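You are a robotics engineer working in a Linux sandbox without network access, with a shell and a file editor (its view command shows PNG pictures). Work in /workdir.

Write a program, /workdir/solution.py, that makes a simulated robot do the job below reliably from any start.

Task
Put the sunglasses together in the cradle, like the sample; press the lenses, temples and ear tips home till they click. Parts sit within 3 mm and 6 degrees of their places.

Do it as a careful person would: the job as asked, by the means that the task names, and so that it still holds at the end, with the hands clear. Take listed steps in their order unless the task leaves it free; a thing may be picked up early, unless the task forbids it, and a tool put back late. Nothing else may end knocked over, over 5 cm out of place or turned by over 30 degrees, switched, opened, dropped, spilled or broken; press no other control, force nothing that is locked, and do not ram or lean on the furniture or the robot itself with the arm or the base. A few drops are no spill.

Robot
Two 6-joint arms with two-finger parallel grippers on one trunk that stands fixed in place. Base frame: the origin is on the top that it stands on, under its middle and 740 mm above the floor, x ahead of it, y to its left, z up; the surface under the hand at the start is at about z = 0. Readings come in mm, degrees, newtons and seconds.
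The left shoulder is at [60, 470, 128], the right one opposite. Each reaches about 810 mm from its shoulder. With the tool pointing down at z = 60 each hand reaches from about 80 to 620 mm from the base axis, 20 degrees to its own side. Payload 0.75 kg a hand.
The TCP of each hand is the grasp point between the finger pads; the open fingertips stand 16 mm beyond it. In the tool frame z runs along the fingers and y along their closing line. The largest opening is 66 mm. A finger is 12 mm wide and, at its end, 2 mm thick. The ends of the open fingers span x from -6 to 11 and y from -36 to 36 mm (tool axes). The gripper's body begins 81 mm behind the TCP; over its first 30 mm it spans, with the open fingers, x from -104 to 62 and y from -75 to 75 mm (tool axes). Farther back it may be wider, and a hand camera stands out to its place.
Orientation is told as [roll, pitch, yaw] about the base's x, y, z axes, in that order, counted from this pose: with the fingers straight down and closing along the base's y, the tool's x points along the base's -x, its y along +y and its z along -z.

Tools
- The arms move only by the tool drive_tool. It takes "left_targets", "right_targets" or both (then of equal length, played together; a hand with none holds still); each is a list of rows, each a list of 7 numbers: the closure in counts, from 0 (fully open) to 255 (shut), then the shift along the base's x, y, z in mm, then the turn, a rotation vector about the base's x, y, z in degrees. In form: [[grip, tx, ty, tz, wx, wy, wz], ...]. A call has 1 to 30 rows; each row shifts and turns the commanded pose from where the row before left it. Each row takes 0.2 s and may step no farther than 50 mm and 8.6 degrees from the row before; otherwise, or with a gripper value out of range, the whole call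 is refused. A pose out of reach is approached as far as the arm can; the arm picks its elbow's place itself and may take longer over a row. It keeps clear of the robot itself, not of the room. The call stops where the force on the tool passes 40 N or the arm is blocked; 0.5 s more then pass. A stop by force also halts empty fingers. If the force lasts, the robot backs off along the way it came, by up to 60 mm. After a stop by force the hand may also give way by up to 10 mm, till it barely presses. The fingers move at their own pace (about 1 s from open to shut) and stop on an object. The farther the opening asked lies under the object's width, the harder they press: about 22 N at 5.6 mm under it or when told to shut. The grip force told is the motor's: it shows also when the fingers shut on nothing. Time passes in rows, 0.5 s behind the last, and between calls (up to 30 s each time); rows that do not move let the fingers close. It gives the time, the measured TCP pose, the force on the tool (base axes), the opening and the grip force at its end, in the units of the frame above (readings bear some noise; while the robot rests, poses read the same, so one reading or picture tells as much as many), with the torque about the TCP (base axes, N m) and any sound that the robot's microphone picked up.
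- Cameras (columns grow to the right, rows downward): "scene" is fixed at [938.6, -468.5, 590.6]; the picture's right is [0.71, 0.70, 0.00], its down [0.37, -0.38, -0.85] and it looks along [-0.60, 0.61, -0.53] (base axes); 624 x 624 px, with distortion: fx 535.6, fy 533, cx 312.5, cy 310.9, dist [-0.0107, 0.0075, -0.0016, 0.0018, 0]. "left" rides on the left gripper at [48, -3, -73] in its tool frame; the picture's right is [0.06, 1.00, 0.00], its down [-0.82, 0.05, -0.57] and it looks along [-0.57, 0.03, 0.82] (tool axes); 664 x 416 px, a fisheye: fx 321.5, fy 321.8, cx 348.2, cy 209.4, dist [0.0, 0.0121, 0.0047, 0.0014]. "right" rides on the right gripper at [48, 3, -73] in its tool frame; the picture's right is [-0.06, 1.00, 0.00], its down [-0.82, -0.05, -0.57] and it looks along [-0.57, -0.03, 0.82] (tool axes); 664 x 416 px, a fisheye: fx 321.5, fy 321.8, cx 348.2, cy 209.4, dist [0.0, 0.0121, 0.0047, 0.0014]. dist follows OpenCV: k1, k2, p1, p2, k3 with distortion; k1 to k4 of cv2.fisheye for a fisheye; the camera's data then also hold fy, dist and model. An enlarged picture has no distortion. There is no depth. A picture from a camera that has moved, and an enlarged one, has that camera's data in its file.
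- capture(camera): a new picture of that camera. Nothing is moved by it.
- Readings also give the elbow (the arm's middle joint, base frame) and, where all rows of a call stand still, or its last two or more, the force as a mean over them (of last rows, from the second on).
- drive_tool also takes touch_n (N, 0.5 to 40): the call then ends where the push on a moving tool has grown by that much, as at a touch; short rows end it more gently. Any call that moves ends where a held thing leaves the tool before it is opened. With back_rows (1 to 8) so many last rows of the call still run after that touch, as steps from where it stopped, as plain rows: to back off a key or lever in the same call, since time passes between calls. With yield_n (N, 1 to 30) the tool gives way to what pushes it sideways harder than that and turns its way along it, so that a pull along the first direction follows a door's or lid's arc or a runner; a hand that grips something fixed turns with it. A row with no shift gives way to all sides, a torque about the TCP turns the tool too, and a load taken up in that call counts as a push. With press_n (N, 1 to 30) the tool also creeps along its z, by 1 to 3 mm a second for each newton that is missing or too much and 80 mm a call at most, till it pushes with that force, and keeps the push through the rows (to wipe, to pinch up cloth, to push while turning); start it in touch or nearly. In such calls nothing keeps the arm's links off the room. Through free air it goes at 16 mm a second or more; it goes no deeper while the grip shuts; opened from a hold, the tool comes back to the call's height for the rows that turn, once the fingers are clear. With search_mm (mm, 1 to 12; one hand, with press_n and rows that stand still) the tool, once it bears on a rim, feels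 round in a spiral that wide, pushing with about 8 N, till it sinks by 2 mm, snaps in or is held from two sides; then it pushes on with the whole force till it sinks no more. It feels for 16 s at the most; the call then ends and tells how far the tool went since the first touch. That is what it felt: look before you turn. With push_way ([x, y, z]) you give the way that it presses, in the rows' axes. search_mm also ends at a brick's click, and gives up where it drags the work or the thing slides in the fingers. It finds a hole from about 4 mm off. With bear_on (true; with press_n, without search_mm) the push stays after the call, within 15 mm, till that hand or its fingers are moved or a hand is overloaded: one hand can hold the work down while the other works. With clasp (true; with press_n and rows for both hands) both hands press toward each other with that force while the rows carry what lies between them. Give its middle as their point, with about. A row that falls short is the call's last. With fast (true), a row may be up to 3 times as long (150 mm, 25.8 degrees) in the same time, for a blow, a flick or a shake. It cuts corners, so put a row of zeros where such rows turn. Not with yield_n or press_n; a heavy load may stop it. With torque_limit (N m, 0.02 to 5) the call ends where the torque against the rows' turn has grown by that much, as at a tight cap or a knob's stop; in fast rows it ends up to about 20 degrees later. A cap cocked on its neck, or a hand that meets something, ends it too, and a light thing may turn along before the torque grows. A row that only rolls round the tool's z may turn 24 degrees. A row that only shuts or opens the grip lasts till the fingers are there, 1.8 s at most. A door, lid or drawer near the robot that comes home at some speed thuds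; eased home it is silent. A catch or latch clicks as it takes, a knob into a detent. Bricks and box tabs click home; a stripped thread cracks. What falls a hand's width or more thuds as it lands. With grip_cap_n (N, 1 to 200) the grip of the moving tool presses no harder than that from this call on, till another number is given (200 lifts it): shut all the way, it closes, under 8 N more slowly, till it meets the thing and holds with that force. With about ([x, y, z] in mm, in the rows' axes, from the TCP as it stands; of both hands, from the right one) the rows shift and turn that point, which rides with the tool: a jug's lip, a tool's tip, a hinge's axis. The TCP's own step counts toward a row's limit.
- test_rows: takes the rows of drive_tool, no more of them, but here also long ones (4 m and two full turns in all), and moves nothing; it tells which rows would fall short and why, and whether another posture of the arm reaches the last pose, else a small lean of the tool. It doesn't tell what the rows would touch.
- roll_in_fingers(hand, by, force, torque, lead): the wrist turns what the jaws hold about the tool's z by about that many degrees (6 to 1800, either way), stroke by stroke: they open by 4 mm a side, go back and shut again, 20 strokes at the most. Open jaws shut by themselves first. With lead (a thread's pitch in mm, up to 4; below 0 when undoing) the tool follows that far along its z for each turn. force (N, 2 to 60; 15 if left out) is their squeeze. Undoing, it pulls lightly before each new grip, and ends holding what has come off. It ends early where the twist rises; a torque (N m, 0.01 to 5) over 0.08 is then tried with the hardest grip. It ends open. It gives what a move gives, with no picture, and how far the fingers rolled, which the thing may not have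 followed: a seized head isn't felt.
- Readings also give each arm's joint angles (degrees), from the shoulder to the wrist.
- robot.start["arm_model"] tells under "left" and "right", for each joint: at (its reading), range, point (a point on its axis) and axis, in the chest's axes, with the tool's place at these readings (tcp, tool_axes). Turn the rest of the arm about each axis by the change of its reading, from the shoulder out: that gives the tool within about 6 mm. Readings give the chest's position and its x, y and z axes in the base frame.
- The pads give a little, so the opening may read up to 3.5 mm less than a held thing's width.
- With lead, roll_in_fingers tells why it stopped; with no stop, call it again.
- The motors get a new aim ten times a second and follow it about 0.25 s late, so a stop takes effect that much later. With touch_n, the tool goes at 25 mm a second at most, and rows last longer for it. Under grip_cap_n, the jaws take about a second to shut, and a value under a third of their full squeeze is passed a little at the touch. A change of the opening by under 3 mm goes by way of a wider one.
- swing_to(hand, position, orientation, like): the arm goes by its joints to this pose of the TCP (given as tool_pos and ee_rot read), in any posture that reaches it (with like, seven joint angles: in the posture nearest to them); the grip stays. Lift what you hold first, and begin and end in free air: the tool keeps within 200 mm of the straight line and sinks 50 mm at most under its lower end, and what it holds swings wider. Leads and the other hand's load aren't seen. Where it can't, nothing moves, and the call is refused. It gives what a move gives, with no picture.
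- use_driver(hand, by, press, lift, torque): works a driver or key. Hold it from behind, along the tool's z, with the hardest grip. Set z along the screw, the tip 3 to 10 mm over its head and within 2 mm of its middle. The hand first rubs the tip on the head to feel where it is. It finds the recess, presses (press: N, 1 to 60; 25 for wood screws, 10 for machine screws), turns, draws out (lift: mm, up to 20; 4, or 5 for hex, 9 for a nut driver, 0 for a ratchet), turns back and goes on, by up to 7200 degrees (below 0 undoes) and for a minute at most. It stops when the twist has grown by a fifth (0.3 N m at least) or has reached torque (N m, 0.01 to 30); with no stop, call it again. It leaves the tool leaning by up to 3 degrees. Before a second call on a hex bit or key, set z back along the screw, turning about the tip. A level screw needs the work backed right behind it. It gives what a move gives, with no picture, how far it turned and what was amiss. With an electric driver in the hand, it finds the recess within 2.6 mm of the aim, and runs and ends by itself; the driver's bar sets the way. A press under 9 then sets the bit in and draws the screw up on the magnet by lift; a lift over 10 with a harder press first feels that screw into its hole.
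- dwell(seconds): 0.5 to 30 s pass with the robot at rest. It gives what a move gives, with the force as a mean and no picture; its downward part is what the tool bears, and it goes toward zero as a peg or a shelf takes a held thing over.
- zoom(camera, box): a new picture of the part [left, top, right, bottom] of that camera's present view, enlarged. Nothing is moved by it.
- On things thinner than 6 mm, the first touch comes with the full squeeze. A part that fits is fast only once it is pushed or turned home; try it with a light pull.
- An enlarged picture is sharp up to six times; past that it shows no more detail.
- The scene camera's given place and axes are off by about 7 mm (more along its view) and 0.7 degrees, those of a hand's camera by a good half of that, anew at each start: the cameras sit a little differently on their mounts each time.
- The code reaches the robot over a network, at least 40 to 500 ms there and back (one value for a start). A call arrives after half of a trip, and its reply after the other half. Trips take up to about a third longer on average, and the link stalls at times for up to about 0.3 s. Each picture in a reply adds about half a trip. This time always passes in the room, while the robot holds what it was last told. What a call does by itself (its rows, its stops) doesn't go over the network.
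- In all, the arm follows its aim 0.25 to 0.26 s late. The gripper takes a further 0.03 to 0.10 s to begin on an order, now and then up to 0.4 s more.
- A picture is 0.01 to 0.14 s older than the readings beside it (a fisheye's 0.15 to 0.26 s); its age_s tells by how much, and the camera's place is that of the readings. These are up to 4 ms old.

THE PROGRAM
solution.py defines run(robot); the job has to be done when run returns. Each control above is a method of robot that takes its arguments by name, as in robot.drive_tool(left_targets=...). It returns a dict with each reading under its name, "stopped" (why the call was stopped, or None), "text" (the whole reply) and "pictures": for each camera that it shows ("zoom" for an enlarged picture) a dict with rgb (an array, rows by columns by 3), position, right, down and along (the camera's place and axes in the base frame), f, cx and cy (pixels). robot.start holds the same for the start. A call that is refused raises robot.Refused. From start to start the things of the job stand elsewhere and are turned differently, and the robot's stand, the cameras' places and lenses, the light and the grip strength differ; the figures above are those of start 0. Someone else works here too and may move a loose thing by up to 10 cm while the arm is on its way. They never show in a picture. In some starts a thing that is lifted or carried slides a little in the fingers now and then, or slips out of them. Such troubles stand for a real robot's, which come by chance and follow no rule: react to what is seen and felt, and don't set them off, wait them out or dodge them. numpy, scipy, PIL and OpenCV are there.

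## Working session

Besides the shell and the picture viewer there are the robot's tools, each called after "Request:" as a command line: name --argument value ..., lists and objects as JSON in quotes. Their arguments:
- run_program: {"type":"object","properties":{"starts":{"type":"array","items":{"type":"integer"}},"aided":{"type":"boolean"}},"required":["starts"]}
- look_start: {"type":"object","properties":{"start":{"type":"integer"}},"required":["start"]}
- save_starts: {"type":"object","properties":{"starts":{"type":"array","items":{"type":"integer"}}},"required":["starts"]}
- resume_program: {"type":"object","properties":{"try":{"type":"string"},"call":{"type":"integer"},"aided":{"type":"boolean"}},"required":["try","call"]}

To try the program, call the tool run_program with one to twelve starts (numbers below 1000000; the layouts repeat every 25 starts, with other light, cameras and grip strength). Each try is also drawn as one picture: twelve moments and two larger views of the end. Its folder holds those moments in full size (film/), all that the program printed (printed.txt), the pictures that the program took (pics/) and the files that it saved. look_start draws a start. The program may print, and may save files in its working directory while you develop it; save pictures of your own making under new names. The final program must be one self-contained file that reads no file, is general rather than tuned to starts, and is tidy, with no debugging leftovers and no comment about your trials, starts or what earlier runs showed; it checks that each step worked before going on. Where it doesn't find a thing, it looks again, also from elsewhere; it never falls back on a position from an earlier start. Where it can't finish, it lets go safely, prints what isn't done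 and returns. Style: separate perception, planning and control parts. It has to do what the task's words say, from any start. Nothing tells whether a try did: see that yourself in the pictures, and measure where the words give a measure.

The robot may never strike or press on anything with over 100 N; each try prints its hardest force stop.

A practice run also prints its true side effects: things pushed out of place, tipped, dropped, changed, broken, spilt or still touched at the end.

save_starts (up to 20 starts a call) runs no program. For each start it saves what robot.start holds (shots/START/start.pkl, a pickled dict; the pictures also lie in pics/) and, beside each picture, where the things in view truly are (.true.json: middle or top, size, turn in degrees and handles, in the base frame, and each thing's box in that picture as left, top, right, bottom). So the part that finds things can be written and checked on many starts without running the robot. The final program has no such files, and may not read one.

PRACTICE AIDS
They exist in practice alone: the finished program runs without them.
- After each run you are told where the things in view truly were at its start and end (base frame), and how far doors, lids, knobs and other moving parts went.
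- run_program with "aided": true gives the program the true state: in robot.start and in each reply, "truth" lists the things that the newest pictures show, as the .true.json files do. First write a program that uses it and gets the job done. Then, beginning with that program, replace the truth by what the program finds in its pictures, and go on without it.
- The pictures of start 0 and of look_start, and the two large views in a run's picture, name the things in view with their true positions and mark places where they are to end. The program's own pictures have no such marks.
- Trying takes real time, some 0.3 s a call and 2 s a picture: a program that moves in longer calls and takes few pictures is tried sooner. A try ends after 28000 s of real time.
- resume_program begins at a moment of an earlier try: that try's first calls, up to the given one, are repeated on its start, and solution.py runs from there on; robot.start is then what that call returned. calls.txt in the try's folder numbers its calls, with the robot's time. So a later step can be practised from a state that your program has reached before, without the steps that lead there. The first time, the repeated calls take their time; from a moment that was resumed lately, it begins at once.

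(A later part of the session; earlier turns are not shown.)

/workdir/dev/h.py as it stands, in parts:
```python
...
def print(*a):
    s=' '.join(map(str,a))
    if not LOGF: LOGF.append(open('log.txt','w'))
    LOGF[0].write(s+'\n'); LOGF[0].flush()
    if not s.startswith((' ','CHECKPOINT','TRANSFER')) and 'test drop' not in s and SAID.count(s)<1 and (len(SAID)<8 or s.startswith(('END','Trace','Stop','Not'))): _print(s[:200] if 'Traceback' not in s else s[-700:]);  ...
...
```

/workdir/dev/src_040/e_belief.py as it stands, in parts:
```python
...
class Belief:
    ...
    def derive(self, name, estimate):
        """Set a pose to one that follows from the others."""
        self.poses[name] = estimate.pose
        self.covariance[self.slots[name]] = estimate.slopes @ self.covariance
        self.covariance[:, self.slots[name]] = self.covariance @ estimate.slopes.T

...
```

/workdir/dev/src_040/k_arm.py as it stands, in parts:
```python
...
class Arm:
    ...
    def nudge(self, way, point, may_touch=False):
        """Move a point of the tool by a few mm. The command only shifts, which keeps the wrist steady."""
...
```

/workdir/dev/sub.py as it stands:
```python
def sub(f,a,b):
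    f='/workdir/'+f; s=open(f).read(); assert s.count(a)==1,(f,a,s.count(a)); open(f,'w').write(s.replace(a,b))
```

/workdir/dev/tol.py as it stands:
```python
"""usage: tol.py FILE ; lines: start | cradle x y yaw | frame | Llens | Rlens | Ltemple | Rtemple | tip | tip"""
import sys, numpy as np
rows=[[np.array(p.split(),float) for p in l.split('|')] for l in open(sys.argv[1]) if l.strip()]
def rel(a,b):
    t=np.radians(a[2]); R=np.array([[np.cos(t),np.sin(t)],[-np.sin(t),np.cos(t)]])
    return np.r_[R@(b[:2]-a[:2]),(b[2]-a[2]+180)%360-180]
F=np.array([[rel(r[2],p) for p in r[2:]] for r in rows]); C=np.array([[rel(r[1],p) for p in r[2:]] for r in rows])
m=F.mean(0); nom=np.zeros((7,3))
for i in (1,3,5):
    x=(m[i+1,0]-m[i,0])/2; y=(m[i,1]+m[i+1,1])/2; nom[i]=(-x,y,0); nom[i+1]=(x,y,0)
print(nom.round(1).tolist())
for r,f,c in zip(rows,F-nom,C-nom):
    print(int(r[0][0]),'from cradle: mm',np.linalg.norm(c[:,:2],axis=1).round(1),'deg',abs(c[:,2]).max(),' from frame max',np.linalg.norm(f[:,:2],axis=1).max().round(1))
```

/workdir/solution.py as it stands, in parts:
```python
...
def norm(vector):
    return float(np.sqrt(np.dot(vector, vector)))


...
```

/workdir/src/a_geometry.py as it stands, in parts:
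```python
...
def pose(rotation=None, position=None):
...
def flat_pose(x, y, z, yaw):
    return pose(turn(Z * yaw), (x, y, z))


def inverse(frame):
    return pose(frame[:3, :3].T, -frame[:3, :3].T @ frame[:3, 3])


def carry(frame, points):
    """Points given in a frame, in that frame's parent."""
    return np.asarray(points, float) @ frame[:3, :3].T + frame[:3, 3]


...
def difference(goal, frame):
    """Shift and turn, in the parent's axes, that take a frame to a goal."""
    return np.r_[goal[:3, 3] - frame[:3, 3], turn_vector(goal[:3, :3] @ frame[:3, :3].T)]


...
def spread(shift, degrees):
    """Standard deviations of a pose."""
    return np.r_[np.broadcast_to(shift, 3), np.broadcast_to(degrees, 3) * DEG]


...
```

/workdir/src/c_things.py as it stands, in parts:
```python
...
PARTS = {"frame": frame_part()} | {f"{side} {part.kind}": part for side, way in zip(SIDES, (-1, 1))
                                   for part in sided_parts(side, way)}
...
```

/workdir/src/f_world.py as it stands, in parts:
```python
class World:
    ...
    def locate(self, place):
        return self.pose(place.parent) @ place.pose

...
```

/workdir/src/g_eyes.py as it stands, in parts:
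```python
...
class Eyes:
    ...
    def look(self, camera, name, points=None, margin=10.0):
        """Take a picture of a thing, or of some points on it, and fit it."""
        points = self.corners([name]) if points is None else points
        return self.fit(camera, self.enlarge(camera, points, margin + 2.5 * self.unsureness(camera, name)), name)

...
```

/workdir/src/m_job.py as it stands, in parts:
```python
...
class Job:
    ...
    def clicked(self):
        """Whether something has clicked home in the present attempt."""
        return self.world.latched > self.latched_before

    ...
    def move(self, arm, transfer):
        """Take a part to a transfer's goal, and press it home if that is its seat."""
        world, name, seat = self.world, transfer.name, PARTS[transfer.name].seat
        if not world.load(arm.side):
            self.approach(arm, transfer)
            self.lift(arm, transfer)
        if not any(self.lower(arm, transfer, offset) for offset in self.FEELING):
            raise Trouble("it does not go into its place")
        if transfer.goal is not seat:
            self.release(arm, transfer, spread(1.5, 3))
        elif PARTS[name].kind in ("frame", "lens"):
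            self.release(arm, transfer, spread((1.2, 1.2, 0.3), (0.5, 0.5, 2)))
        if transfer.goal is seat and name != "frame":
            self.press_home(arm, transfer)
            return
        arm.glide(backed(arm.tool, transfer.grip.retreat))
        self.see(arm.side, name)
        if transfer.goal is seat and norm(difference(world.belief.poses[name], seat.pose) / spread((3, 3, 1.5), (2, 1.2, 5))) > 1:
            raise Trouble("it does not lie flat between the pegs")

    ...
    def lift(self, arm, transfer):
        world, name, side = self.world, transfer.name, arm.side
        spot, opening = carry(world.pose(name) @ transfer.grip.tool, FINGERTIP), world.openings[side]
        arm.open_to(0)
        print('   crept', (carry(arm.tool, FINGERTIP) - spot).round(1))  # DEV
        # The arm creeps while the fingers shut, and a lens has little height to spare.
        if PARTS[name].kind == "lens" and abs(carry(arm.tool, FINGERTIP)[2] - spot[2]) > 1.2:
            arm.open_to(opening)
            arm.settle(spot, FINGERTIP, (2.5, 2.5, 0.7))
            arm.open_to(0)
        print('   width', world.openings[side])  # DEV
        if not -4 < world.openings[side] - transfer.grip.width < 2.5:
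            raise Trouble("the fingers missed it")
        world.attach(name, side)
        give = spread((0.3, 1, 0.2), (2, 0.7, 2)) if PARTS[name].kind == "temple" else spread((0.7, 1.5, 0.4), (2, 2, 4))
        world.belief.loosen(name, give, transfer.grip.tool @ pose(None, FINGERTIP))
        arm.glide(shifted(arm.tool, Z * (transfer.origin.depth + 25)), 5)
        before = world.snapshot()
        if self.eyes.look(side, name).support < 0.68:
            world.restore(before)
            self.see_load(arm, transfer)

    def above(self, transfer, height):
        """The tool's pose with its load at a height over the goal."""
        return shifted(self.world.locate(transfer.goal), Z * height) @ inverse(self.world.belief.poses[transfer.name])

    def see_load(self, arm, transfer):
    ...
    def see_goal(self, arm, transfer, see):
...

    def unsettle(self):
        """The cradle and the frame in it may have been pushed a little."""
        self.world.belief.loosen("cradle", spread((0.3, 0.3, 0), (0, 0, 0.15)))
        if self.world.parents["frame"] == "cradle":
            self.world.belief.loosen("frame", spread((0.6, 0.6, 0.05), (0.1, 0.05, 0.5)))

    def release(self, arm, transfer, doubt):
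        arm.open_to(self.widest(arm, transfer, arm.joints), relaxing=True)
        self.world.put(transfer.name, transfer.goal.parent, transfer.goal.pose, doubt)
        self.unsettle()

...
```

View /workdir/runs/041_start213/film.png

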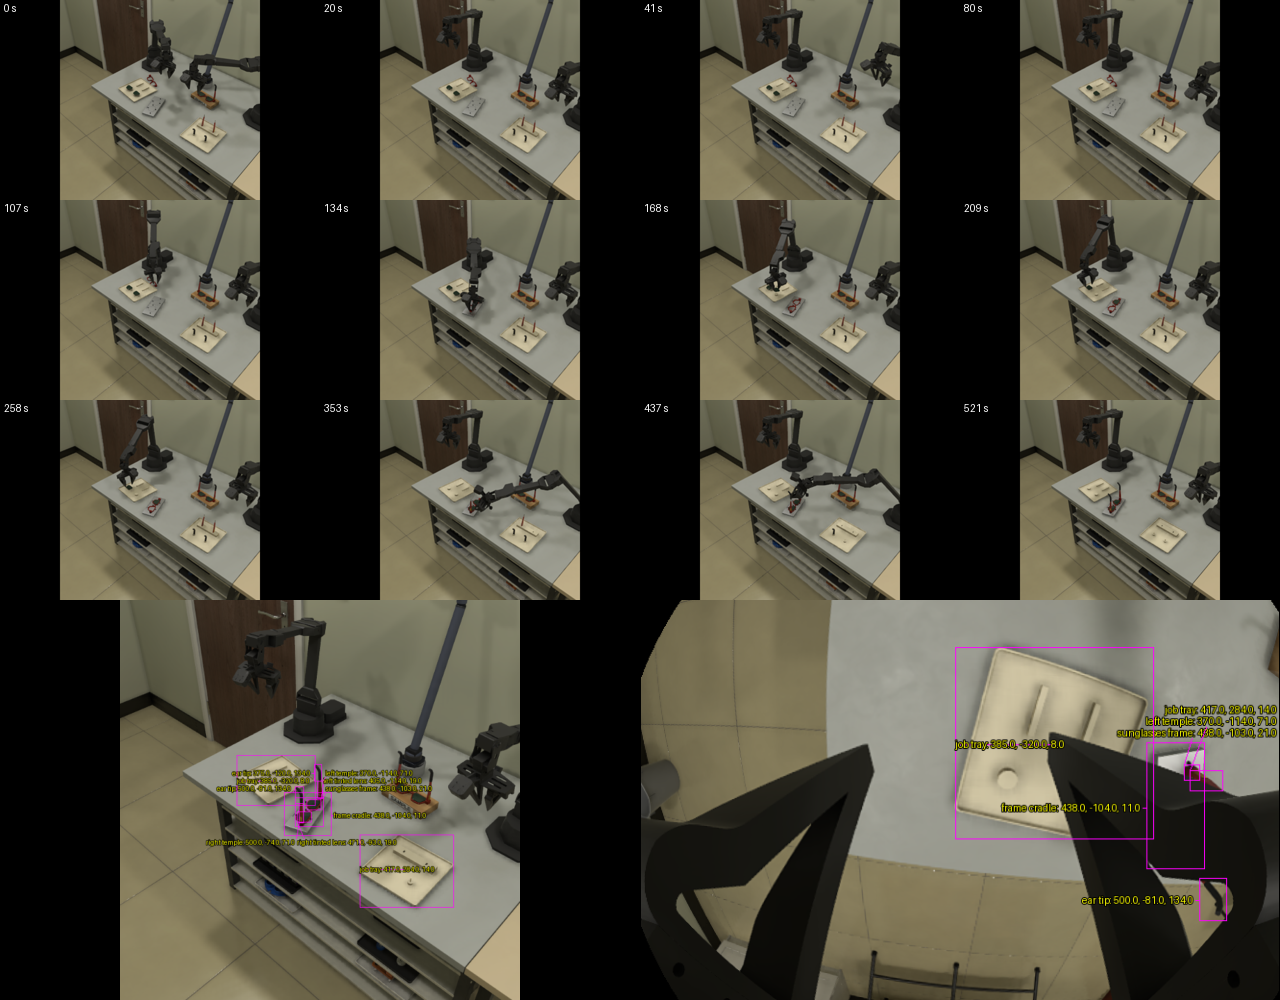

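```bash
cd /workdir && mkdir -p dev/src_041 && cp src/*.py dev/src_041/ && cp solution.py dev/solution_041.py && cat >> dev/tol.py <<'EOF'
print('rigid fit of the whole glasses, from the cradle')
for r,c in zip(rows,C-nom):
    A=np.vstack([np.c_[np.ones(7),np.zeros(7),-nom[:,1]],np.c_[np.zeros(7),np.ones(7),nom[:,0]]])
    s=np.linalg.lstsq(A,np.r_[c[:,0],c[:,1]],rcond=None)[0]; d=(A@s).reshape(2,7)
    print(int(r[0][0]),s[:2].round(1),np.degrees(s[2]).round(1),'max',np.linalg.norm(d,axis=0).max().round(1))
EOF
python3 dev/tol.py /tmp/both.txt | sed -n '/rigid/,$p'; cat src/k_arm.py
```

```text
rigid fit of the whole glasses, from the cradle
199 [ 0.5 -0.7] -1.3 max 2.4
200 [-0.8 -0.6] -0.7 max 1.5
201 [-0.3  1.1] 0.2 max 1.4
202 [-0.5 -0. ] 1.2 max 1.6
203 [0.4 0. ] -0.3 max 0.6
204 [ 0.2 -0. ] -0.4 max 0.6
205 [ 0.5 -0.2] -1.6 max 2.2
206 [-0.9  0.8] -0.1 max 1.3
207 [-0.7 -0.3] -0.5 max 1.1
208 [-0.6 -0.1] 0.5 max 1.0
209 [-0.3 -0.4] 0.3 max 0.8
210 [-0.9 -0.7] -0.2 max 1.3
211 [ 0.2 -0.3] -0.1 max 0.5
212 [0.1 0.1] -1.7 max 2.1
213 [0.3 0.5] -1.7 max 2.7
214 [-0.4  0.4] -1.6 max 2.3
215 [0.9 0.1] 1.9 max 2.5
216 [-0.7  0.1] 0.1 max 0.8
217 [-1.   0.5] -2.3 max 3.3
218 [0.1 1. ] 1.4 max 2.6
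219 [-1.  0.] -1.3 max 1.8
220 [1. 0.] -1.5 max 2.2
221 [-1.   0.6] -0.6 max 1.6
222 [-0.3 -0.1] 0.3 max 0.5
# ======================================================================================
# Control: one arm.
# ======================================================================================

class Trouble(Exception):
    """A step has not worked."""


class OutOfReach(Trouble):
    """The robot does not take a pose, so it is of no use to ask for it again."""


class Arm:
    """The joints are soft: each rests off its aim by a sag, and by a band of friction against its motion."""

    BANDS = np.array([0.29, 0.62, 0.5, 0.06, 0.08, 0.26]) * DEG
    STIFFNESS = np.array([43, 265, 227, 20, 37, 10.4]) * 1000
    UNBORNE_WEIGHT, TOUCH_FORCE = 9.5, 9.0

    def __init__(self, robot, world, side):
        self.robot, self.world, self.side, self.linkage = robot, world, side, world.linkages[side]
        self.closure, self.bias, self.anchored = 0, np.zeros(6), False
        self.aim = self.aim_for(self.joints)

    @property
    def joints(self):
        return self.world.joints[self.side]

    @property
    def tool(self):
        return self.world.tool(self.side)

    @property
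    def pull(self):
        """How far each joint's aim draws it against its friction."""
        return self.aim - self.aim_for(self.joints)

    @property
    def touching(self):
        """Whether the hand bears on something; only the upward force shows clearly through the friction."""
        return self.world.forces[self.side][2] > self.TOUCH_FORCE

    def aim_for(self, q):
        """The aim that makes up for the sag at a posture."""
        return q + self.bias + self.UNBORNE_WEIGHT * self.linkage.jacobian(q, -HAND_LENGTH * Z)[2] / self.STIFFNESS

    def bounded(self, change, most):
        """A change of the joints, scaled down so that it moves the hand by some mm at the most."""
        motion = self.linkage.jacobian(self.joints) @ change
        return change * min(most / (norm(motion * np.repeat((1, HAND_LENGTH), 3)) + 1e-9), 1)

    def adjust_bias(self, change):
        """The bias is kept within bounds, so that an arm that has met something does not push ever harder."""
        if not self.touching:
            self.bias = self.bounded(self.bias + self.bounded(change, 6), 14)

    def anchor(self):
        """Make the robot's commanded pose, which no reading tells, the known aim."""
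        tool = self.linkage.tool(self.aim)
        angles = Rotation.from_matrix(tool[:3, :3] @ TOOL_DOWN).as_euler("xyz", degrees=True)
        with contextlib.suppress(self.robot.Refused):
            self.world.note(self.robot.swing_to(hand=self.side, position=tool[:3, 3].tolist(), orientation=angles.tolist()))
            self.anchored = True

    def drive(self, aims):
        """Run a row for each of these joint aims."""
        for first in range(0, len(aims), 30):
            tools = [self.linkage.tool(q) for q in [self.aim, *aims[first:first + 30]]]
            steps = [difference(after, before) / spread(1, 1) for before, after in itertools.pairwise(tools)]
            try:
                reply = self.robot.drive_tool(**{self.side + "_targets": [[self.closure, *step.tolist()] for step in steps]})
            except self.robot.Refused as refusal:
                raise Trouble(f"the {self.side} arm refused: {refusal}") from refusal
            self.world.note(reply)
            self.aim = aims[first + len(steps) - 1]
            if reply["stopped"] or "out of reach" in reply["text"]:
                self.aim, self.anchored = self.aim_for(self.joints), False
                raise Trouble(reply["stopped"]) if reply["stopped"] else OutOfReach(f"the {self.side} arm falls short")

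    def follow(self, postures):
        """Pass through postures, a row for each, leading every joint by its friction."""
        leads = [self.pull.clip(-self.BANDS, self.BANDS)]
        for step in np.diff([self.joints, *postures], axis=0):
            leads.append((leads[-1] + 4 * step).clip(-self.BANDS, self.BANDS))
        self.drive([self.aim_for(q) + lead for q, lead in zip(postures, leads[1:])])
        self.adjust_bias(postures[-1] - self.joints)

    def travel(self, goal):
        """Go to a posture by a free route."""
        if not self.anchored:
            self.anchor()
        if sweep(goal, self.joints) < 25:
            return
        way = Room(self.world, self.side).route(self.joints, goal)
        if way is None:
            raise Trouble(f"the {self.side} arm has no free way")
        fine = np.vstack([np.linspace(first, last, int(sweep(first, last) / 8) + 2) for first, last in itertools.pairwise(way)])
        steps = np.array([difference(*pair) for pair in itertools.pairwise(map(self.linkage.tool, fine))]) / spread(32, 6)
        times = np.r_[0, np.cumsum(np.linalg.norm(steps.reshape(-1, 2, 3), axis=2).max(1))]
        marks = np.r_[np.arange(0.5, times[-1] - 0.3), max(times[-1] - 0.3, 0), times[-1]]
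        self.bias = np.zeros(6)
        self.follow(np.array([np.interp(marks, times, joint) for joint in fine.T]).T)

    def park(self):
        heading = turn(Z * 10 * DEG * -np.sign(self.linkage.shoulder[1]))
        q = self.linkage.solve(pose(heading @ turn(Y * 10 * DEG) @ TOOL_DOWN, self.linkage.shoulder + heading @ (270, 0, 160)))
        self.travel(q)

    def posture(self, tool, near=None):
        q = self.world.solve(self.side, tool, near)
        if q is None:
            raise Trouble(f"a place is out of the {self.side} arm's reach")
        return q

    def glide(self, goal, stride=10.0):
        """Take the tool straight to a pose, to within a few mm."""
        start, way = self.tool, difference(goal, self.tool)
        count = int(max(norm(way[:3]) / stride, norm(way[3:]) / (5 * DEG))) + 1
        tools = [pose(turn(step[3:]) @ start[:3, :3], start[:3, 3] + step[:3]) for step in np.linspace(0, way, count + 1)[1:]]
        self.follow(np.array([self.posture(tool, self.joints) for tool in tools]))

    def nudge(self, way, point, may_touch=False):
        """Move a point of the tool by a few mm. The command only shifts, which keeps the wrist steady."""
        before, pull, chance = self.joints, self.pull, np.random.default_rng(0)
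        to_joints = np.linalg.inv(self.linkage.jacobian(self.aim))[:, :3]
        to_point = self.linkage.jacobian(before, point)[:3]
        best, noise = np.zeros(3), 0.7 * np.vstack([np.eye(3), -np.eye(3)])[:, None]
        for size in (5, 1.5, 0.5):
            steps = best + chance.normal(0, size, (600, 3))
            pulls = pull + (steps + noise) @ to_joints.T
            misses = (pulls - pulls.clip(-0.9 * self.BANDS, 0.9 * self.BANDS)) @ to_point.T - way
            best = steps[((misses ** 2).mean(0) + 0.004 * steps ** 2).sum(1).argmin()]
        aim = self.linkage.solve(shifted(self.linkage.tool(self.aim), best), self.aim)
        if aim is None:
            raise Trouble(f"the {self.side} arm is stretched out")
        self.drive([aim])
        if not may_touch:
            pull, moved_by = self.pull, self.joints - before
            expected = np.where(abs(moved_by) > 0.1 * DEG, np.sign(moved_by) * self.BANDS, pull.clip(-self.BANDS, self.BANDS))
            self.adjust_bias(pull - (0.4 * pull + 0.6 * expected).clip(-self.BANDS, self.BANDS))

    def settle(self, spot, point, tolerance):
        """Bring a point of the tool to a spot in free air, unless something pops out on the way."""
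        pops = self.world.pops
        for leeway in np.linspace(1, 1.6, 15):
            miss = spot - carry(self.tool, point)
            print('     settle', miss.round(2))  # DEV
            if touching := self.touching:
                self.relax()
            if norm(miss / tolerance) < (3 if touching else leeway) or self.world.pops > pops:
                return
            if touching and miss[2] < 0:
                break
            self.nudge(miss, point)
        raise Trouble(f"the {self.side} hand does not get to its place")

    def push(self, spot, point, force, twist=0.0):
        """Push a point of the tool down toward a spot, so that it bears on it with a force, and turn the tool about it."""
        q = self.posture(flat_pose(*spot, twist) @ shifted(self.tool, -carry(self.tool, point)), self.joints)
        give = -force * self.linkage.jacobian(q, point)[2] / self.STIFFNESS
        aim = self.aim_for(q) + give + self.BANDS * np.tanh(3 * give / self.BANDS)
        self.drive(np.linspace(self.aim, aim, 3 + int(abs(twist) / (2 * DEG)))[1:])

    def relax(self):
        self.drive(np.linspace(self.aim, self.aim_for(self.joints), 3)[1:])

    def open_to(self, opening, relaxing=False):
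        before, self.closure = self.closure, int(np.clip(round(255 * (1 - opening / FULL_OPENING)), 0, 255))
        if relaxing:
            self.relax()
        elif self.closure != before:
            self.drive([self.aim])
```

```bash
cd /workdir && cat dev/fy.py; python3 dev/fy.py '038*' 2>&1 | cut -c1-220 | head -60; grep -n -i 'peg' src/c_things.py; grep -n -A14 'def cradle' src/c_things.py
```

```text
exec(open('/workdir/dev/lib2.py').read())
for d in sorted(sum((glob.glob('/workdir/runs/'+a) for a in sys.argv[1:]),[])):
    L=pickle.load(open(d+'/log.pkl','rb')); out={}
    for S in L['studies']:
        s=S['state']
        if s['parents'].get('frame')=='cradle':
            k=sum(s['parents'].get(n)==p.seat.parent for n,p in PARTS.items()); P=s['poses']['frame']; out[k]=f'{P[0,3]:+.1f},{P[1,3]:+.1f},{yaw_of(P)/DEG:+.1f}'
    E=[norm((carry(P,SOCKET*(w,1,1))-SOCKET*(w,1,1))[:2]) for w in (-1,1)]
    print(d[-3:],' | '.join(out.values()),f' ends {E[0]:.1f} {E[1]:.1f}')
185 -0.2,+1.1,+0.8 | -0.3,-1.0,+0.0 | -0.3,-0.6,-0.7 | -0.7,+0.1,-0.4 | -0.0,-0.2,+0.2 | -0.4,-0.4,-0.0 | -0.3,-0.5,-0.2  ends 0.4 0.8
186 -0.7,-1.0,-0.1 | -0.8,-1.1,+0.0 | +0.0,-0.6,-1.0 | +0.3,-0.3,-0.8 | +0.3,-0.4,-0.9 | +0.3,-0.4,-1.0 | +0.4,-0.5,-0.9  ends 0.8 1.6
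187 +0.0,-0.6,-0.2 | +0.0,-0.6,-0.6 | -0.2,-0.8,-1.1 | -0.5,-0.8,-0.9 | +0.1,-0.7,-1.1 | -0.2,-0.6,-1.1 | +0.2,-0.9,-1.4  ends 1.0 2.6
188 +0.3,-0.7,-0.1 | +0.5,-1.2,-0.0 | +0.3,-1.2,-0.0 | +0.1,-0.2,-1.7 | -0.1,-0.3,-1.9 | +0.0,+0.1,-1.3 | +0.0,+0.1,-1.3  ends 1.7 1.4
189 -0.1,-0.1,-0.3 | -0.1,-1.1,-0.1 | +0.0,-0.8,+0.2 | +0.4,-0.4,+0.8 | +0.2,-0.2,+0.5 | +0.3,-0.0,+0.4 | +0.3,+0.1,+0.6  ends 0.6 0.9
190 -0.5,-0.1,+0.4 | -0.5,-1.1,+0.3 | -0.5,+0.8,+0.1 | -0.3,+0.1,+1.8 | -0.2,+0.1,+1.9 | -0.1,+0.1,+1.9 | -0.1,+0.1,+1.9  ends 2.2 2.4
191 +0.4,+0.3,-0.3 | +0.0,-0.3,+1.8 | -0.5,-0.2,+1.1 | -0.2,+0.3,+1.2 | -0.8,+0.5,+0.0 | -0.7,+0.6,+0.0 | -0.7,+0.6,+0.0  ends 0.9 1.0
192 -0.8,-0.1,+0.2 | -0.6,-0.5,-0.6 | -0.6,-0.8,-0.2 | +0.0,-0.5,-0.1 | +0.2,-0.5,-0.0 | -0.1,-0.3,+0.2 | +0.0,-0.3,+0.2  ends 0.6 0.2
193 -0.1,-0.6,+0.1 | -0.6,-1.1,+0.0 | -0.7,+0.7,+0.6 | +0.3,+0.6,+0.5 | +0.5,+0.5,+0.6 | +0.1,+0.5,+0.7 | +0.0,+0.5,+0.7  ends 0.4 1.3
194 -0.3,+0.4,-0.0 | -0.2,-0.1,-0.5 | -0.4,-0.7,-0.8 | -0.4,-0.4,-1.3 | -0.4,-0.1,-1.8 | -0.5,-0.1,-1.3 | -0.3,+0.0,-1.3  ends 1.6 1.6
195 -0.3,+0.7,+0.3 | -0.5,-0.6,+0.0 | -0.4,-1.0,-0.1 | +0.1,-0.3,-1.3 | -0.1,-0.3,-1.5 | -0.0,-0.4,-1.2 | -0.4,-0.1,-1.0  ends 1.1 1.3
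198 +0.4,-0.2,-0.3 | +0.5,-1.0,-0.2 | +0.0,+0.3,+0.5 | -0.0,+0.3,+0.6 | +0.0,+0.7,+0.2 | +0.4,+0.7,-0.6 | +0.1,+0.9,-0.7  ends 1.7 0.3
18:    def peg(x, y):
22:    halves = paired([peg(33.99, 27.69), peg(36.99, -25.39), peg(78.77, 11.3), patch(printed, 0.3, STROKE)])
23:    return halves + [peg(0, -7.19), (box((-95, 95), (-42, 42), (-CRADLE_HEIGHT, -0.3)), PLAIN)]
203:    pegs = SHAPES["cradle"].centres[SHAPES["cradle"].colours == BLACK]
207:    marks = {"cradle": [(DARK, pegs), (CLEAR, around(pegs, 8))], "frame": [(REDDISH, rims(11)), (CLEAR, rims(0))],
17:def cradle_solids():
18-    def peg(x, y):
19-        return stack((disc(x, y, 2.95), 0), (disc(x, y, 2.95), 3.9), (disc(x, y, 1.23), 6.9)), BLACK
20-
21-    printed = rounded(np.array([(49.7, 10.56), (19.73, 9.58), (28.96, -8.5), (45.13, -6.97)]), 11.73)
22-    halves = paired([peg(33.99, 27.69), peg(36.99, -25.39), peg(78.77, 11.3), patch(printed, 0.3, STROKE)])
23-    return halves + [peg(0, -7.19), (box((-95, 95), (-42, 42), (-CRADLE_HEIGHT, -0.3)), PLAIN)]
24-
25-
26-def frame_solids():
27-    outer, wall, ledge = (rounded(RIM_CORNERS, radius) for radius in (13.76, 10.7, 8.16))
28-    block = oblong(*SOCKET[:2], 6.38, 8.36, 1.8)
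29-    nose_pad = carry(flat_pose(9.8, 0.74, 0, 0.47), box((-0.8, 0.8), (-5, 5), (4, 10.3)))
30-    half = ring(wall, outer, 0.2, 5, RED) + ring(ledge, wall, 0.2, LENS_MIDDLE[2], RED)
31-    half += [(stack((block, 0.2), (block, SOCKET[2] - 0.02)), RED), (nose_pad, RED),
```

```bash
cd /workdir && sed -n 1,80p dev/h.py | cut -c1-200; awk '/TRANSFER left temple/{f=1} f&&/lower|press|click|pop|sound|TRANSFER/{print} /TRANSFER .* ear/{if(f)exit}' runs/038_start187/log.txt runs/038_start188/log.txt | cut -c1-160 | head -40
```

```text
# ---- dev harness
import pickle,os,time,traceback
np.set_printoptions(suppress=True,precision=2,linewidth=200)
_print=print; LOGF=[]; SAID=[]
def print(*a):
    s=' '.join(map(str,a))
    if not LOGF: LOGF.append(open('log.txt','w'))
    LOGF[0].write(s+'\n'); LOGF[0].flush()
    if not s.startswith((' ','CHECKPOINT','TRANSFER')) and 'test drop' not in s and SAID.count(s)<1 and (len(SAID)<8 or s.startswith(('END','Trace','Stop','Not'))): _print(s[:200] if 'Traceback' not i
class Proxy:
    def __init__(s,robot,n=0): s.r=robot; s.n=n; s.log=[]; s.start=robot.start; s.Refused=robot.Refused; s.pics=[]
    def __getattr__(s,k):
        f=getattr(s.r,k)
        def call(**a):
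            try: r=f(**a)
            except s.Refused as e: print('REFUSED',k,e); raise
            s.n+=1; s.last=r
            s.log.append((s.n,k,a,{x:v for x,v in r.items() if x not in('pictures','text')}))
            for p in r.get('pictures',{}).values(): s.pics.append((s.n,a.get('camera'),{x:v for x,v in p.items() if x!='rgb'}))
            ex=[l for l in r['text'].split('\n') if l and not l.startswith(('t:','left_','right_','chest','left joints','right joints','stops so far'))]
            if (ex or r.get('stopped')) and (k not in('zoom','capture') or 'heard' in r['text']): print(f'  [{s.n}] EXTRA',ex,r.get('stopped'))
            return r
        return call
def state_of(w): return dict(poses=dict(w.belief.poses),slots=dict(w.belief.slots),cov=w.belief.covariance.copy(),parents=dict(w.parents),joints=dict(w.joints),openings=dict(w.openings),clicks=w.click
def set_state(w,s):
    w.belief.poses,w.belief.slots,w.belief.covariance,w.parents,w.joints,w.openings=dict(s['poses']),dict(s['slots']),s['cov'].copy(),dict(s['parents']),dict(s['joints']),dict(s['openings'])
STUDIES=[]; NUDGES=[]
_fit=Eyes.fit; _confirm=Eyes._confirm; _search=Eyes.search; _step=Job.step; _nudge=Arm.nudge
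def fit_(s,camera,picture,name):
    n=picture.n; quiet=getattr(s,'quiet',None) is not None; s.last[camera]=n,picture
    if picture.fresh: STUDIES.append(dict(n=n,camera=camera,names=[name],state=state_of(s.world),prior=picture.state)); picture.fresh=False
    f=_fit(s,camera,picture,name)
    if f.found or not quiet: draw(picture.im,picture,f.outline,nudged(f.guess,f.twist))
    if not quiet or len(s.quiet)<12: cv2.imwrite(f'ov_{n:04d}.jpg',picture.im)
    if quiet: s.quiet.append(f'{f.support:.2f}')
    else: print(f'  [{n}] {camera[0]} sees {name} {f.support:.2f}{"" if f.found else "!"} n{len(f.outline.points)} {fmt(f.twist)}',f'tr {f.travel():.2f}' if f.in_view else '')
    return f
def confirm_(s,camera,name,guesses):
    s.quiet=[]; r=_confirm(s,camera,name,guesses); F=s.world.pose(name) if r else guesses[0][1]
    print(f'  [{s.robot.n}] {camera[0]} confirm {name} {r} score {guesses[0][0]:.2f}',' '.join(sorted(s.quiet)[::-1][:5]),len(s.quiet),F[:3,3].round(),round(yaw_of(F)/DEG),round(np.arccos(min(F[2,2],1
_load=Eyes.look_at_load
def load_(s,side,marks):
    n=s.world.load(side); P=s.world.belief.poses[n]; s.quiet=[]; s.last={}; r=_load(s,side,marks); D=s.world.belief.poses[n]@inverse(P); k=len(s.last); m=len(marks)*(k>1)
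    print(f'  [{s.robot.n}] {side[0]} load {n} {r}','/'.join(s.quiet[:m]),'|',*s.quiet[m:m+k],'|',*s.quiet[-k:],len(s.quiet),fmt(np.r_[carry(D,FINGERTIP)-FINGERTIP,turn_vector(D)]),s.world.openings[si
    for c,(n_,pic) in s.last.items():
        pl=s._placed(c,n); cv2.imwrite(f'ov_{n_:04d}.jpg',draw(bgr(pic),pic,Outline(pic,pl),pl[0][1]))
    return r
_enlarge=Eyes.enlarge
def enlarge_(s,camera,points,margin):
    p=_enlarge(s,camera,points,margin); p.n=s.robot.n; p.im=bgr(p); p.state=state_of(s.world); p.fresh=True; return p
Eyes.enlarge=enlarge_; Eyes.last={}
def search_(s,camera,names,least,*within):
    STUDIES.append(dict(n=s.robot.n+2,camera=camera,names=list(names),state=state_of(s.world),search=True,within=within)); return _search(s,camera,names,least,*within)
def save(j,name):
    print('CHECKPOINT',name,j.robot.n,'t',j.robot.log and [l[3]['t'] for l in j.robot.log if 't' in l[3]][-1])
    pickle.dump(dict(n=j.robot.n,start=j.robot.start,world=state_of(j.world),job={k:v for k,v in j.__dict__.items() if k in('mounted','lost','failed')},arms={h:{k:v for k,v in a.__dict__.items() if k 
def step_(j): save(j,''); return _step(j)
def nudge_(a,way,point,may_touch=False):
    d=dict(n=a.robot.n+1,side=a.side,way=way,point=point,touch=may_touch,q0=a.joints,aim0=a.aim,sag=a.aim_for(a.joints)-a.joints); _nudge(a,way,point,may_touch); NUDGES.append(dict(d,q1=a.joints,aim1=
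Eyes.fit=fit_; Eyes._confirm=confirm_; Eyes.search=search_; Job.step=step_; Eyes.look_at_load=load_; Arm.nudge=nudge_
CK=None; Job.TRIES=22
def main(j): j.run()
def run(robot):
    t0=time.time()
    if CK:
        d=pickle.load(open(CK,'rb')); r=Proxy(robot,d['n']); r.start=d['start']; j=Job(r); set_state(j.world,d['world']); j.world.clicks=d['world'].get('clicks',0); j.world.pops=d['world'].get('pops',
        for h,a in j.arms.items(): a.__dict__.update(d['arms'][h])
    else: r=Proxy(robot); j=Job(r)
    j.robot=r
    try: main(j)
    except Exception: print(traceback.format_exc())
    finally:
        print('END mounted',len(j.mounted),'clicks',j.world.clicks,'pops',j.world.pops,'calls',r.n,'real',round(time.time()-t0),'cpu',round(time.process_time()))
        pickle.dump(dict(log=r.log,pics=r.pics,studies=STUDIES,nudges=NUDGES,start=r.start),open('log.pkl','wb'))
def fmt(d): return f'{d[:3].round(2)} {(d[3:]/DEG).round(1)}'
TRANSFER left temple left 5.5 15 2.0 frame move
   lower (0, 0) [0.28 0.1  3.47]
   press 2 [0.31 0.18 1.61]
   press 4 [0.35 0.34 1.54]
   press 7 [0.38 0.33 1.55]
TRANSFER right temple left 5.5 5 1.73 frame move
   lower (0, 0) [-0.61  0.23  2.78]
   press 2 [-0.83  0.03  1.2 ]
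TRANSFER left ear tip left 10 18 2.05 left temple move
```

```bash
cd /workdir && cat src/e_belief.py; sed -n 1,88p src/f_world.py
```

```text
# ======================================================================================
# Perception: a Kalman filter over the things' poses and the errors of the robot's readings.
# ======================================================================================

class Estimate:
    """A pose, and how each of the unknowns moves it along its own axes."""

    def __init__(self, frame, slopes):
        self.pose, self.slopes = frame, slopes

    def __matmul__(self, other):
        if isinstance(other, Estimate):
            return Estimate(self.pose @ other.pose, adjoint(inverse(other.pose)) @ self.slopes + other.slopes)
        return Estimate(self.pose @ other, adjoint(inverse(other)) @ self.slopes)

    def inverse(self):
        return Estimate(inverse(self.pose), -adjoint(self.pose) @ self.slopes)


class Belief:
    """Named poses with one covariance for them all."""

    def __init__(self):
        self.poses, self.slots, self.covariance = {}, {}, np.zeros((0, 0))

    def __getitem__(self, name):
        return Estimate(self.poses[name], np.eye(6, len(self.covariance), self.slots[name].start))

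    def assume(self, name, frame, deviations):
        """Set a pose afresh, forgetting what was known of it."""
        if name not in self.slots:
            self.slots[name] = slice(len(self.covariance), len(self.covariance) + 6)
            self.covariance = np.pad(self.covariance, (0, 6))
        self.poses[name] = frame
        self.covariance[self.slots[name]] = self.covariance[:, self.slots[name]] = 0
        self.loosen(name, deviations)

    def derive(self, name, estimate):
        """Set a pose to one that follows from the others."""
        self.poses[name] = estimate.pose
        self.covariance[self.slots[name]] = estimate.slopes @ self.covariance
        self.covariance[:, self.slots[name]] = self.covariance @ estimate.slopes.T

    def loosen(self, name, deviations, about=np.eye(4)):
        """Add doubt to a pose, along the axes of a frame given in it."""
        root = adjoint(about) * deviations
        self.covariance[self.slots[name], self.slots[name]] += root @ root.T

    def doubt(self, estimate):
        return estimate.slopes @ self.covariance @ estimate.slopes.T

    def learn(self, estimate, twist, information):
        """Take in a fit that began at this estimate and moved it by a twist."""
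        cross, doubt = self.covariance @ estimate.slopes.T, self.doubt(estimate)
        change = cross @ np.linalg.solve(doubt, twist)
        self.covariance -= cross @ information @ np.linalg.solve(np.eye(6) + doubt @ information, cross.T)
        self.covariance = (self.covariance + self.covariance.T) / 2
        self.poses = {name: nudged(frame, change[self.slots[name]]) for name, frame in self.poses.items()}

    def copy(self):
        other = Belief()
        other.poses, other.slots, other.covariance = dict(self.poses), dict(self.slots), self.covariance.copy()
        return other


class World:
    """Where the hands, the cameras and the things truly are. Each thing is placed in its parent:
    another thing, a hand, or the table (None)."""

    JOINT_DOUBTS = [spread((6, 4, 1), (0.3, 0.3, 1)), spread(0.1, (0.1, 0.3, 0)), spread(0.1, (0.1, 0.6, 0.1)),
                    spread(0.1, (3, 0.1, 0.1)), spread(0.1, (0, 2, 0.1)), spread(0.1, (2.5, 0, 0.1))]

    def __init__(self, start):
        self.linkages = {side: Linkage(start, side) for side in SIDES}
        self.belief, self.parents, self.joints, self.openings, self.forces = Belief(), {}, {}, {}, {}
        self.clicks = self.pops = 0
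        self.note(start)
        for side in SIDES:
            for joint, deviations in enumerate(self.JOINT_DOUBTS):
                self.belief.assume((side, joint), pose(), deviations)
            mount = inverse(self.linkages[side].tool(self.joints[side])) @ Picture(start["pictures"][side]).told_pose
            self.belief.assume((side, "camera"), mount, spread(4.5, 0.4))
        self.belief.assume(("scene", "camera"), Picture(start["pictures"]["scene"]).told_pose, spread((7, 7, 20), 0.7))

    def note(self, reply):
        for sounds in re.findall(r"^heard:.*", reply.get("text", ""), re.MULTILINE):
            self.clicks += sounds.count("snap") + sounds.count("click")
            self.pops += sounds.count("pop")
        for side in SIDES:
            self.joints[side] = self.linkages[side].read(reply)
            self.forces[side] = reply[side + "_ft_force"]
            self.openings[side] = round(reply[side + "_gripper_width"], 1)

    @property
    def latched(self):
        """How many parts have clicked home and not popped out again."""
        return self.clicks - self.pops

    def tool(self, side, q=None):
        """The true pose of a tool at these joint readings."""
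        linkage = self.linkages[side]
        frame = pose(None, linkage.shoulder)
        for joint, step in enumerate(linkage.steps(self.joints[side] if q is None else q)):
            frame = frame @ self.belief.poses[side, joint] @ step
        return frame

    def solve(self, side, tool, near=None):
        """The joint readings at which a tool truly has this pose; None if it is too far."""
        linkage = self.linkages[side]
        offsets = np.array([turn_vector(self.belief.poses[side, joint]) @ axis for joint, axis in enumerate(linkage.AXES)])
        q = linkage.solve(tool, near)
        for _ in range(3):
            if q is None:
                return None
            q = linkage.solve(tool @ inverse(self.tool(side, q - offsets)) @ linkage.tool(q), q)
        return None if q is None else q - offsets

    def estimate(self, name):
        """The pose of a thing or a hand in the base frame."""
        if name in self.parents:
            return self.estimate(self.parents[name]) @ self.belief[name]
        result = Estimate(pose(), np.zeros((6, len(self.belief.covariance))))
        if name is not None:
            result = result @ pose(None, self.linkages[name].shoulder)
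            for joint, step in enumerate(self.linkages[name].steps(self.joints[name])):
                result = result @ self.belief[name, joint] @ step
        return result

    def pose(self, name):
        if name in self.parents:
            return self.pose(self.parents[name]) @ self.belief.poses[name]
        return pose() if name is None else self.tool(name)

    def middle(self, name):
        return carry(self.pose(name), SHAPES[name].centres.mean(0))

    def on_sample(self, name):
        return "sample" in self.parents and norm(self.middle(name)[:2] - self.pose("sample")[:2, 3]) < SAMPLE_RADIUS

    def locate(self, place):
        return self.pose(place.parent) @ place.pose

    def camera(self, name):
        return self.estimate(name if name in SIDES else None) @ self.belief[name, "camera"]

    def put(self, name, parent, frame, deviations):
        self.parents[name] = parent
        self.belief.assume(name, frame, deviations)

    def lay(self, name, frame):
        """Put a thing somewhere on the table. A part may lie on something; a tray comes with its parts."""
        for member, part in PARTS.items():
            if member not in self.parents and part.store and part.store.parent == name:
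```

```bash
cd /workdir && python3 - <<'EOF'
import sys; sys.path.insert(0,'dev')
from sub import sub
sub('src/m_job.py','''            self.release(arm, transfer, spread((1.2, 1.2, 0.3), (0.5, 0.5, 2)))
        if transfer.goal is seat and name != "frame":
''','''            self.release(arm, transfer, spread((1.2, 1.2, 0.3), (0.5, 0.5, 2)))
        elif PARTS[name].kind == "temple":
            self.centre_frame(arm, transfer)
        if transfer.goal is seat and name != "frame":
''')
sub('src/m_job.py','''    def unsettle(self):
''','''    def centre_frame(self, arm, transfer):
        """Draw the frame to the middle of its play between the pegs, by a temple that is still loose in its socket."""
        world, goal, nose = self.world, transfer.goal, self.world.belief.poses[transfer.name][:3, 3]
        for _ in range(3):
            way = difference(world.pose("cradle") @ goal.pose, world.pose(transfer.name))[:3] * (1, 1, 0)
            print('   centre', way.round(2), self.clicked())  # DEV
            if norm(way) < 1 or self.clicked():
                break
            arm.nudge(way * min(0.8, 1.5 / norm(way)), nose, may_touch=True)
            x, y, _ = carry(inverse(world.locate(goal)) @ arm.tool, nose)
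            world.belief.derive("frame", world.belief["frame"] @ flat_pose(x, y / 2, 0, y / 2 / goal.pose[0, 3]))

    def unsettle(self):
''')
sub('src/m_job.py','''        self.see_load(arm, transfer)
        self.see_goal(arm, transfer, self.see)
''','''        self.see_load(arm, transfer)
        if goal.parent == "frame" and PARTS[transfer.name].kind == "temple":
            self.eyes.look(arm.side, "cradle")
        self.see_goal(arm, transfer, self.see)
''')
EOF
sed -n 10,95p src/g_eyes.py; cat dev/ce.sh; for f in runs/03[78]*/log.txt; do awk -v f=$f '/TRANSFER/{t=$2" "$3} /EXTRA.*pop/{print f, t}' $f; done; dev/build.sh
```

```text
class Eyes:
    """Takes pictures of things and corrects the world by them."""

    def __init__(self, robot, world):
        self.robot, self.world = robot, world
        self.views = {name: Picture(data) for name, data in robot.start["pictures"].items()}

    def enlarge(self, camera, points, margin):
        """A picture that reaches a margin beyond those points that are in view."""
        view, local = self.views[camera], carry(inverse(self.world.camera(camera).pose), points)
        local = local[(local[:, 2] > 0.62 * np.linalg.norm(local, axis=1)) & view.holds(view.project(local))]
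        local = local if len(local) else np.array([30 * Z])
        flat = local[:, :2] / local[:, 2:]
        middle = (flat.min(0) + flat.max(0)) / 2
        half = max(np.ptp(flat, axis=0).max() / 2 + margin / local[:, 2].mean(), view.size[0] / view.focal[0] / 12)
        corners = np.sort(view.project(np.c_[oblong(*middle, half, half), np.ones(4)]), axis=0)
        frame = corners[1:3].clip(0, view.size).ravel().tolist()
        # A picture is older than its readings, so the arm has to rest first.
        self.world.note(self.robot.dwell(seconds=0.5))
        return Picture(self.robot.zoom(camera=camera, box=frame)["pictures"]["zoom"])

    def corners(self, names):
        return np.vstack([carry(self.world.pose(name), SHAPES[name].coloured) for name in names])

    def unsureness(self, camera, name):
        """The standard deviation, in mm, of a thing's place before a camera."""
        doubt = self.world.belief.doubt(self.world.camera(camera).inverse() @ self.world.estimate(name))
        return np.sqrt(np.linalg.eigvalsh(doubt[:3, :3])[-1])

    def look(self, camera, name, points=None, margin=10.0):
        """Take a picture of a thing, or of some points on it, and fit it."""
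        points = self.corners([name]) if points is None else points
        return self.fit(camera, self.enlarge(camera, points, margin + 2.5 * self.unsureness(camera, name)), name)

    def look_at_fingers(self, side):
        """Learn from a hand's fingers how its camera is mounted. Tells whether they were seen clearly."""
        tips, before = FINGERTIP + np.outer((-0.5, 0.5), Y) * self.world.openings[side], self.world.snapshot()
        picture = self.enlarge(side, carry(self.world.tool(side), tips), 24)
        picture.rgb = np.maximum(picture.rgb, 0.4 * np.percentile(picture.rgb, 75))  # blots out the fingers' inner edges
        clear = self.fit(side, picture, side).support > 0.85
        if not clear:
            self.world.restore(before)
        return clear

    def fit(self, camera, picture, name):
        """Fit a thing to a picture and, if it is found, learn from that."""
        world, placed = self.world, self._placed(camera, name)
        shape, where = placed[0]
        middle = shape.centres.mean(0)
        ray = middle - inverse(where)[:3, 3]
        world.belief.assume("misfit", pose(), spread(0, 0))
        across = 0.08 + norm(ray) * (0.0008 if camera in SIDES else 0.00015)
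        world.belief.loosen("misfit", spread((across, across, 0.004 * norm(ray)), (0.3, 0.3, 0.1)), pose(facing(ray), middle))
        estimate = world.camera(camera).inverse() @ world.estimate(name) @ world.belief["misfit"]
        fit, before = Fit(picture, placed, world.belief.doubt(estimate)), world.snapshot()
        if fit.in_view:
            world.belief.learn(estimate, fit.twist, fit.information)
            fit.polish(self._placed(camera, name)[1:])
            world.restore(before)
        if fit.found:
            world.belief.learn(estimate, fit.twist, fit.information)
        return fit

    def track(self, camera, name, points=None, margin=10.0):
        """Look at a thing that may have shifted a little, by itself or with what it is on.
        False if it should be in view and is not."""
        world, before = self.world, self.world.snapshot()
        fit, base = self.look(camera, name, points, margin), world.parents[name]
        if fit.support > 0.7 or not fit.in_view:
            return True
        results = [(max(fit.support + 0.15, 0.68), fit.found, world.snapshot())]
        plays = [(name, PARTS[name].play)] if name in PARTS else []
        root = world.root(name)
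        for loose in (plays, plays + [(root, spread(4, 6) if root in PARTS else spread((4, 4, 0), (0, 0, 2)))]):
            world.restore(before)
            for thing, doubt in loose:
                world.belief.loosen(thing, doubt)
            other = self.fit(camera, fit.picture, name)
            if other.evidence > Fit.LEAST_EVIDENCE:
                results.append((other.support - 0.02 * len(loose), True, world.snapshot()))
        _, found, best = max(results, key=lambda result: result[0])
        world.restore(best)
        # A tall part seen end on shows little of itself; the part that it stands on vouches for it.
        if not found and base in PARTS and PARTS[name].tall:
            return self.fit(camera, fit.picture, base).found and self.fit(camera, fit.picture, name).support > 0.35
#!/bin/bash
for d in runs/$1*; do echo -n "${d: -3}: "; awk '/TRANSFER .* temple .* frame move/{p=1} p' $d/log.txt | grep "TRANSFER\|ends\|heard: .*pop\|: the\|: it" | sed -e 's/array//g; s/[][() ]//g' -e 's/TRANSFER\(.\)[a-z]*\(temple\|eartip\).*\(move\|centre\|again\)$/| \1-\2-\3/; s/.*EXTRA.*pop.*/POP/; s/ends//; s/temple-//' | tr '\n' ' '; echo; done
runs/037_start180/log.txt right ear
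runs/038_start186/log.txt left ear
runs/038_start188/log.txt left ear
runs/038_start191/log.txt right ear
```

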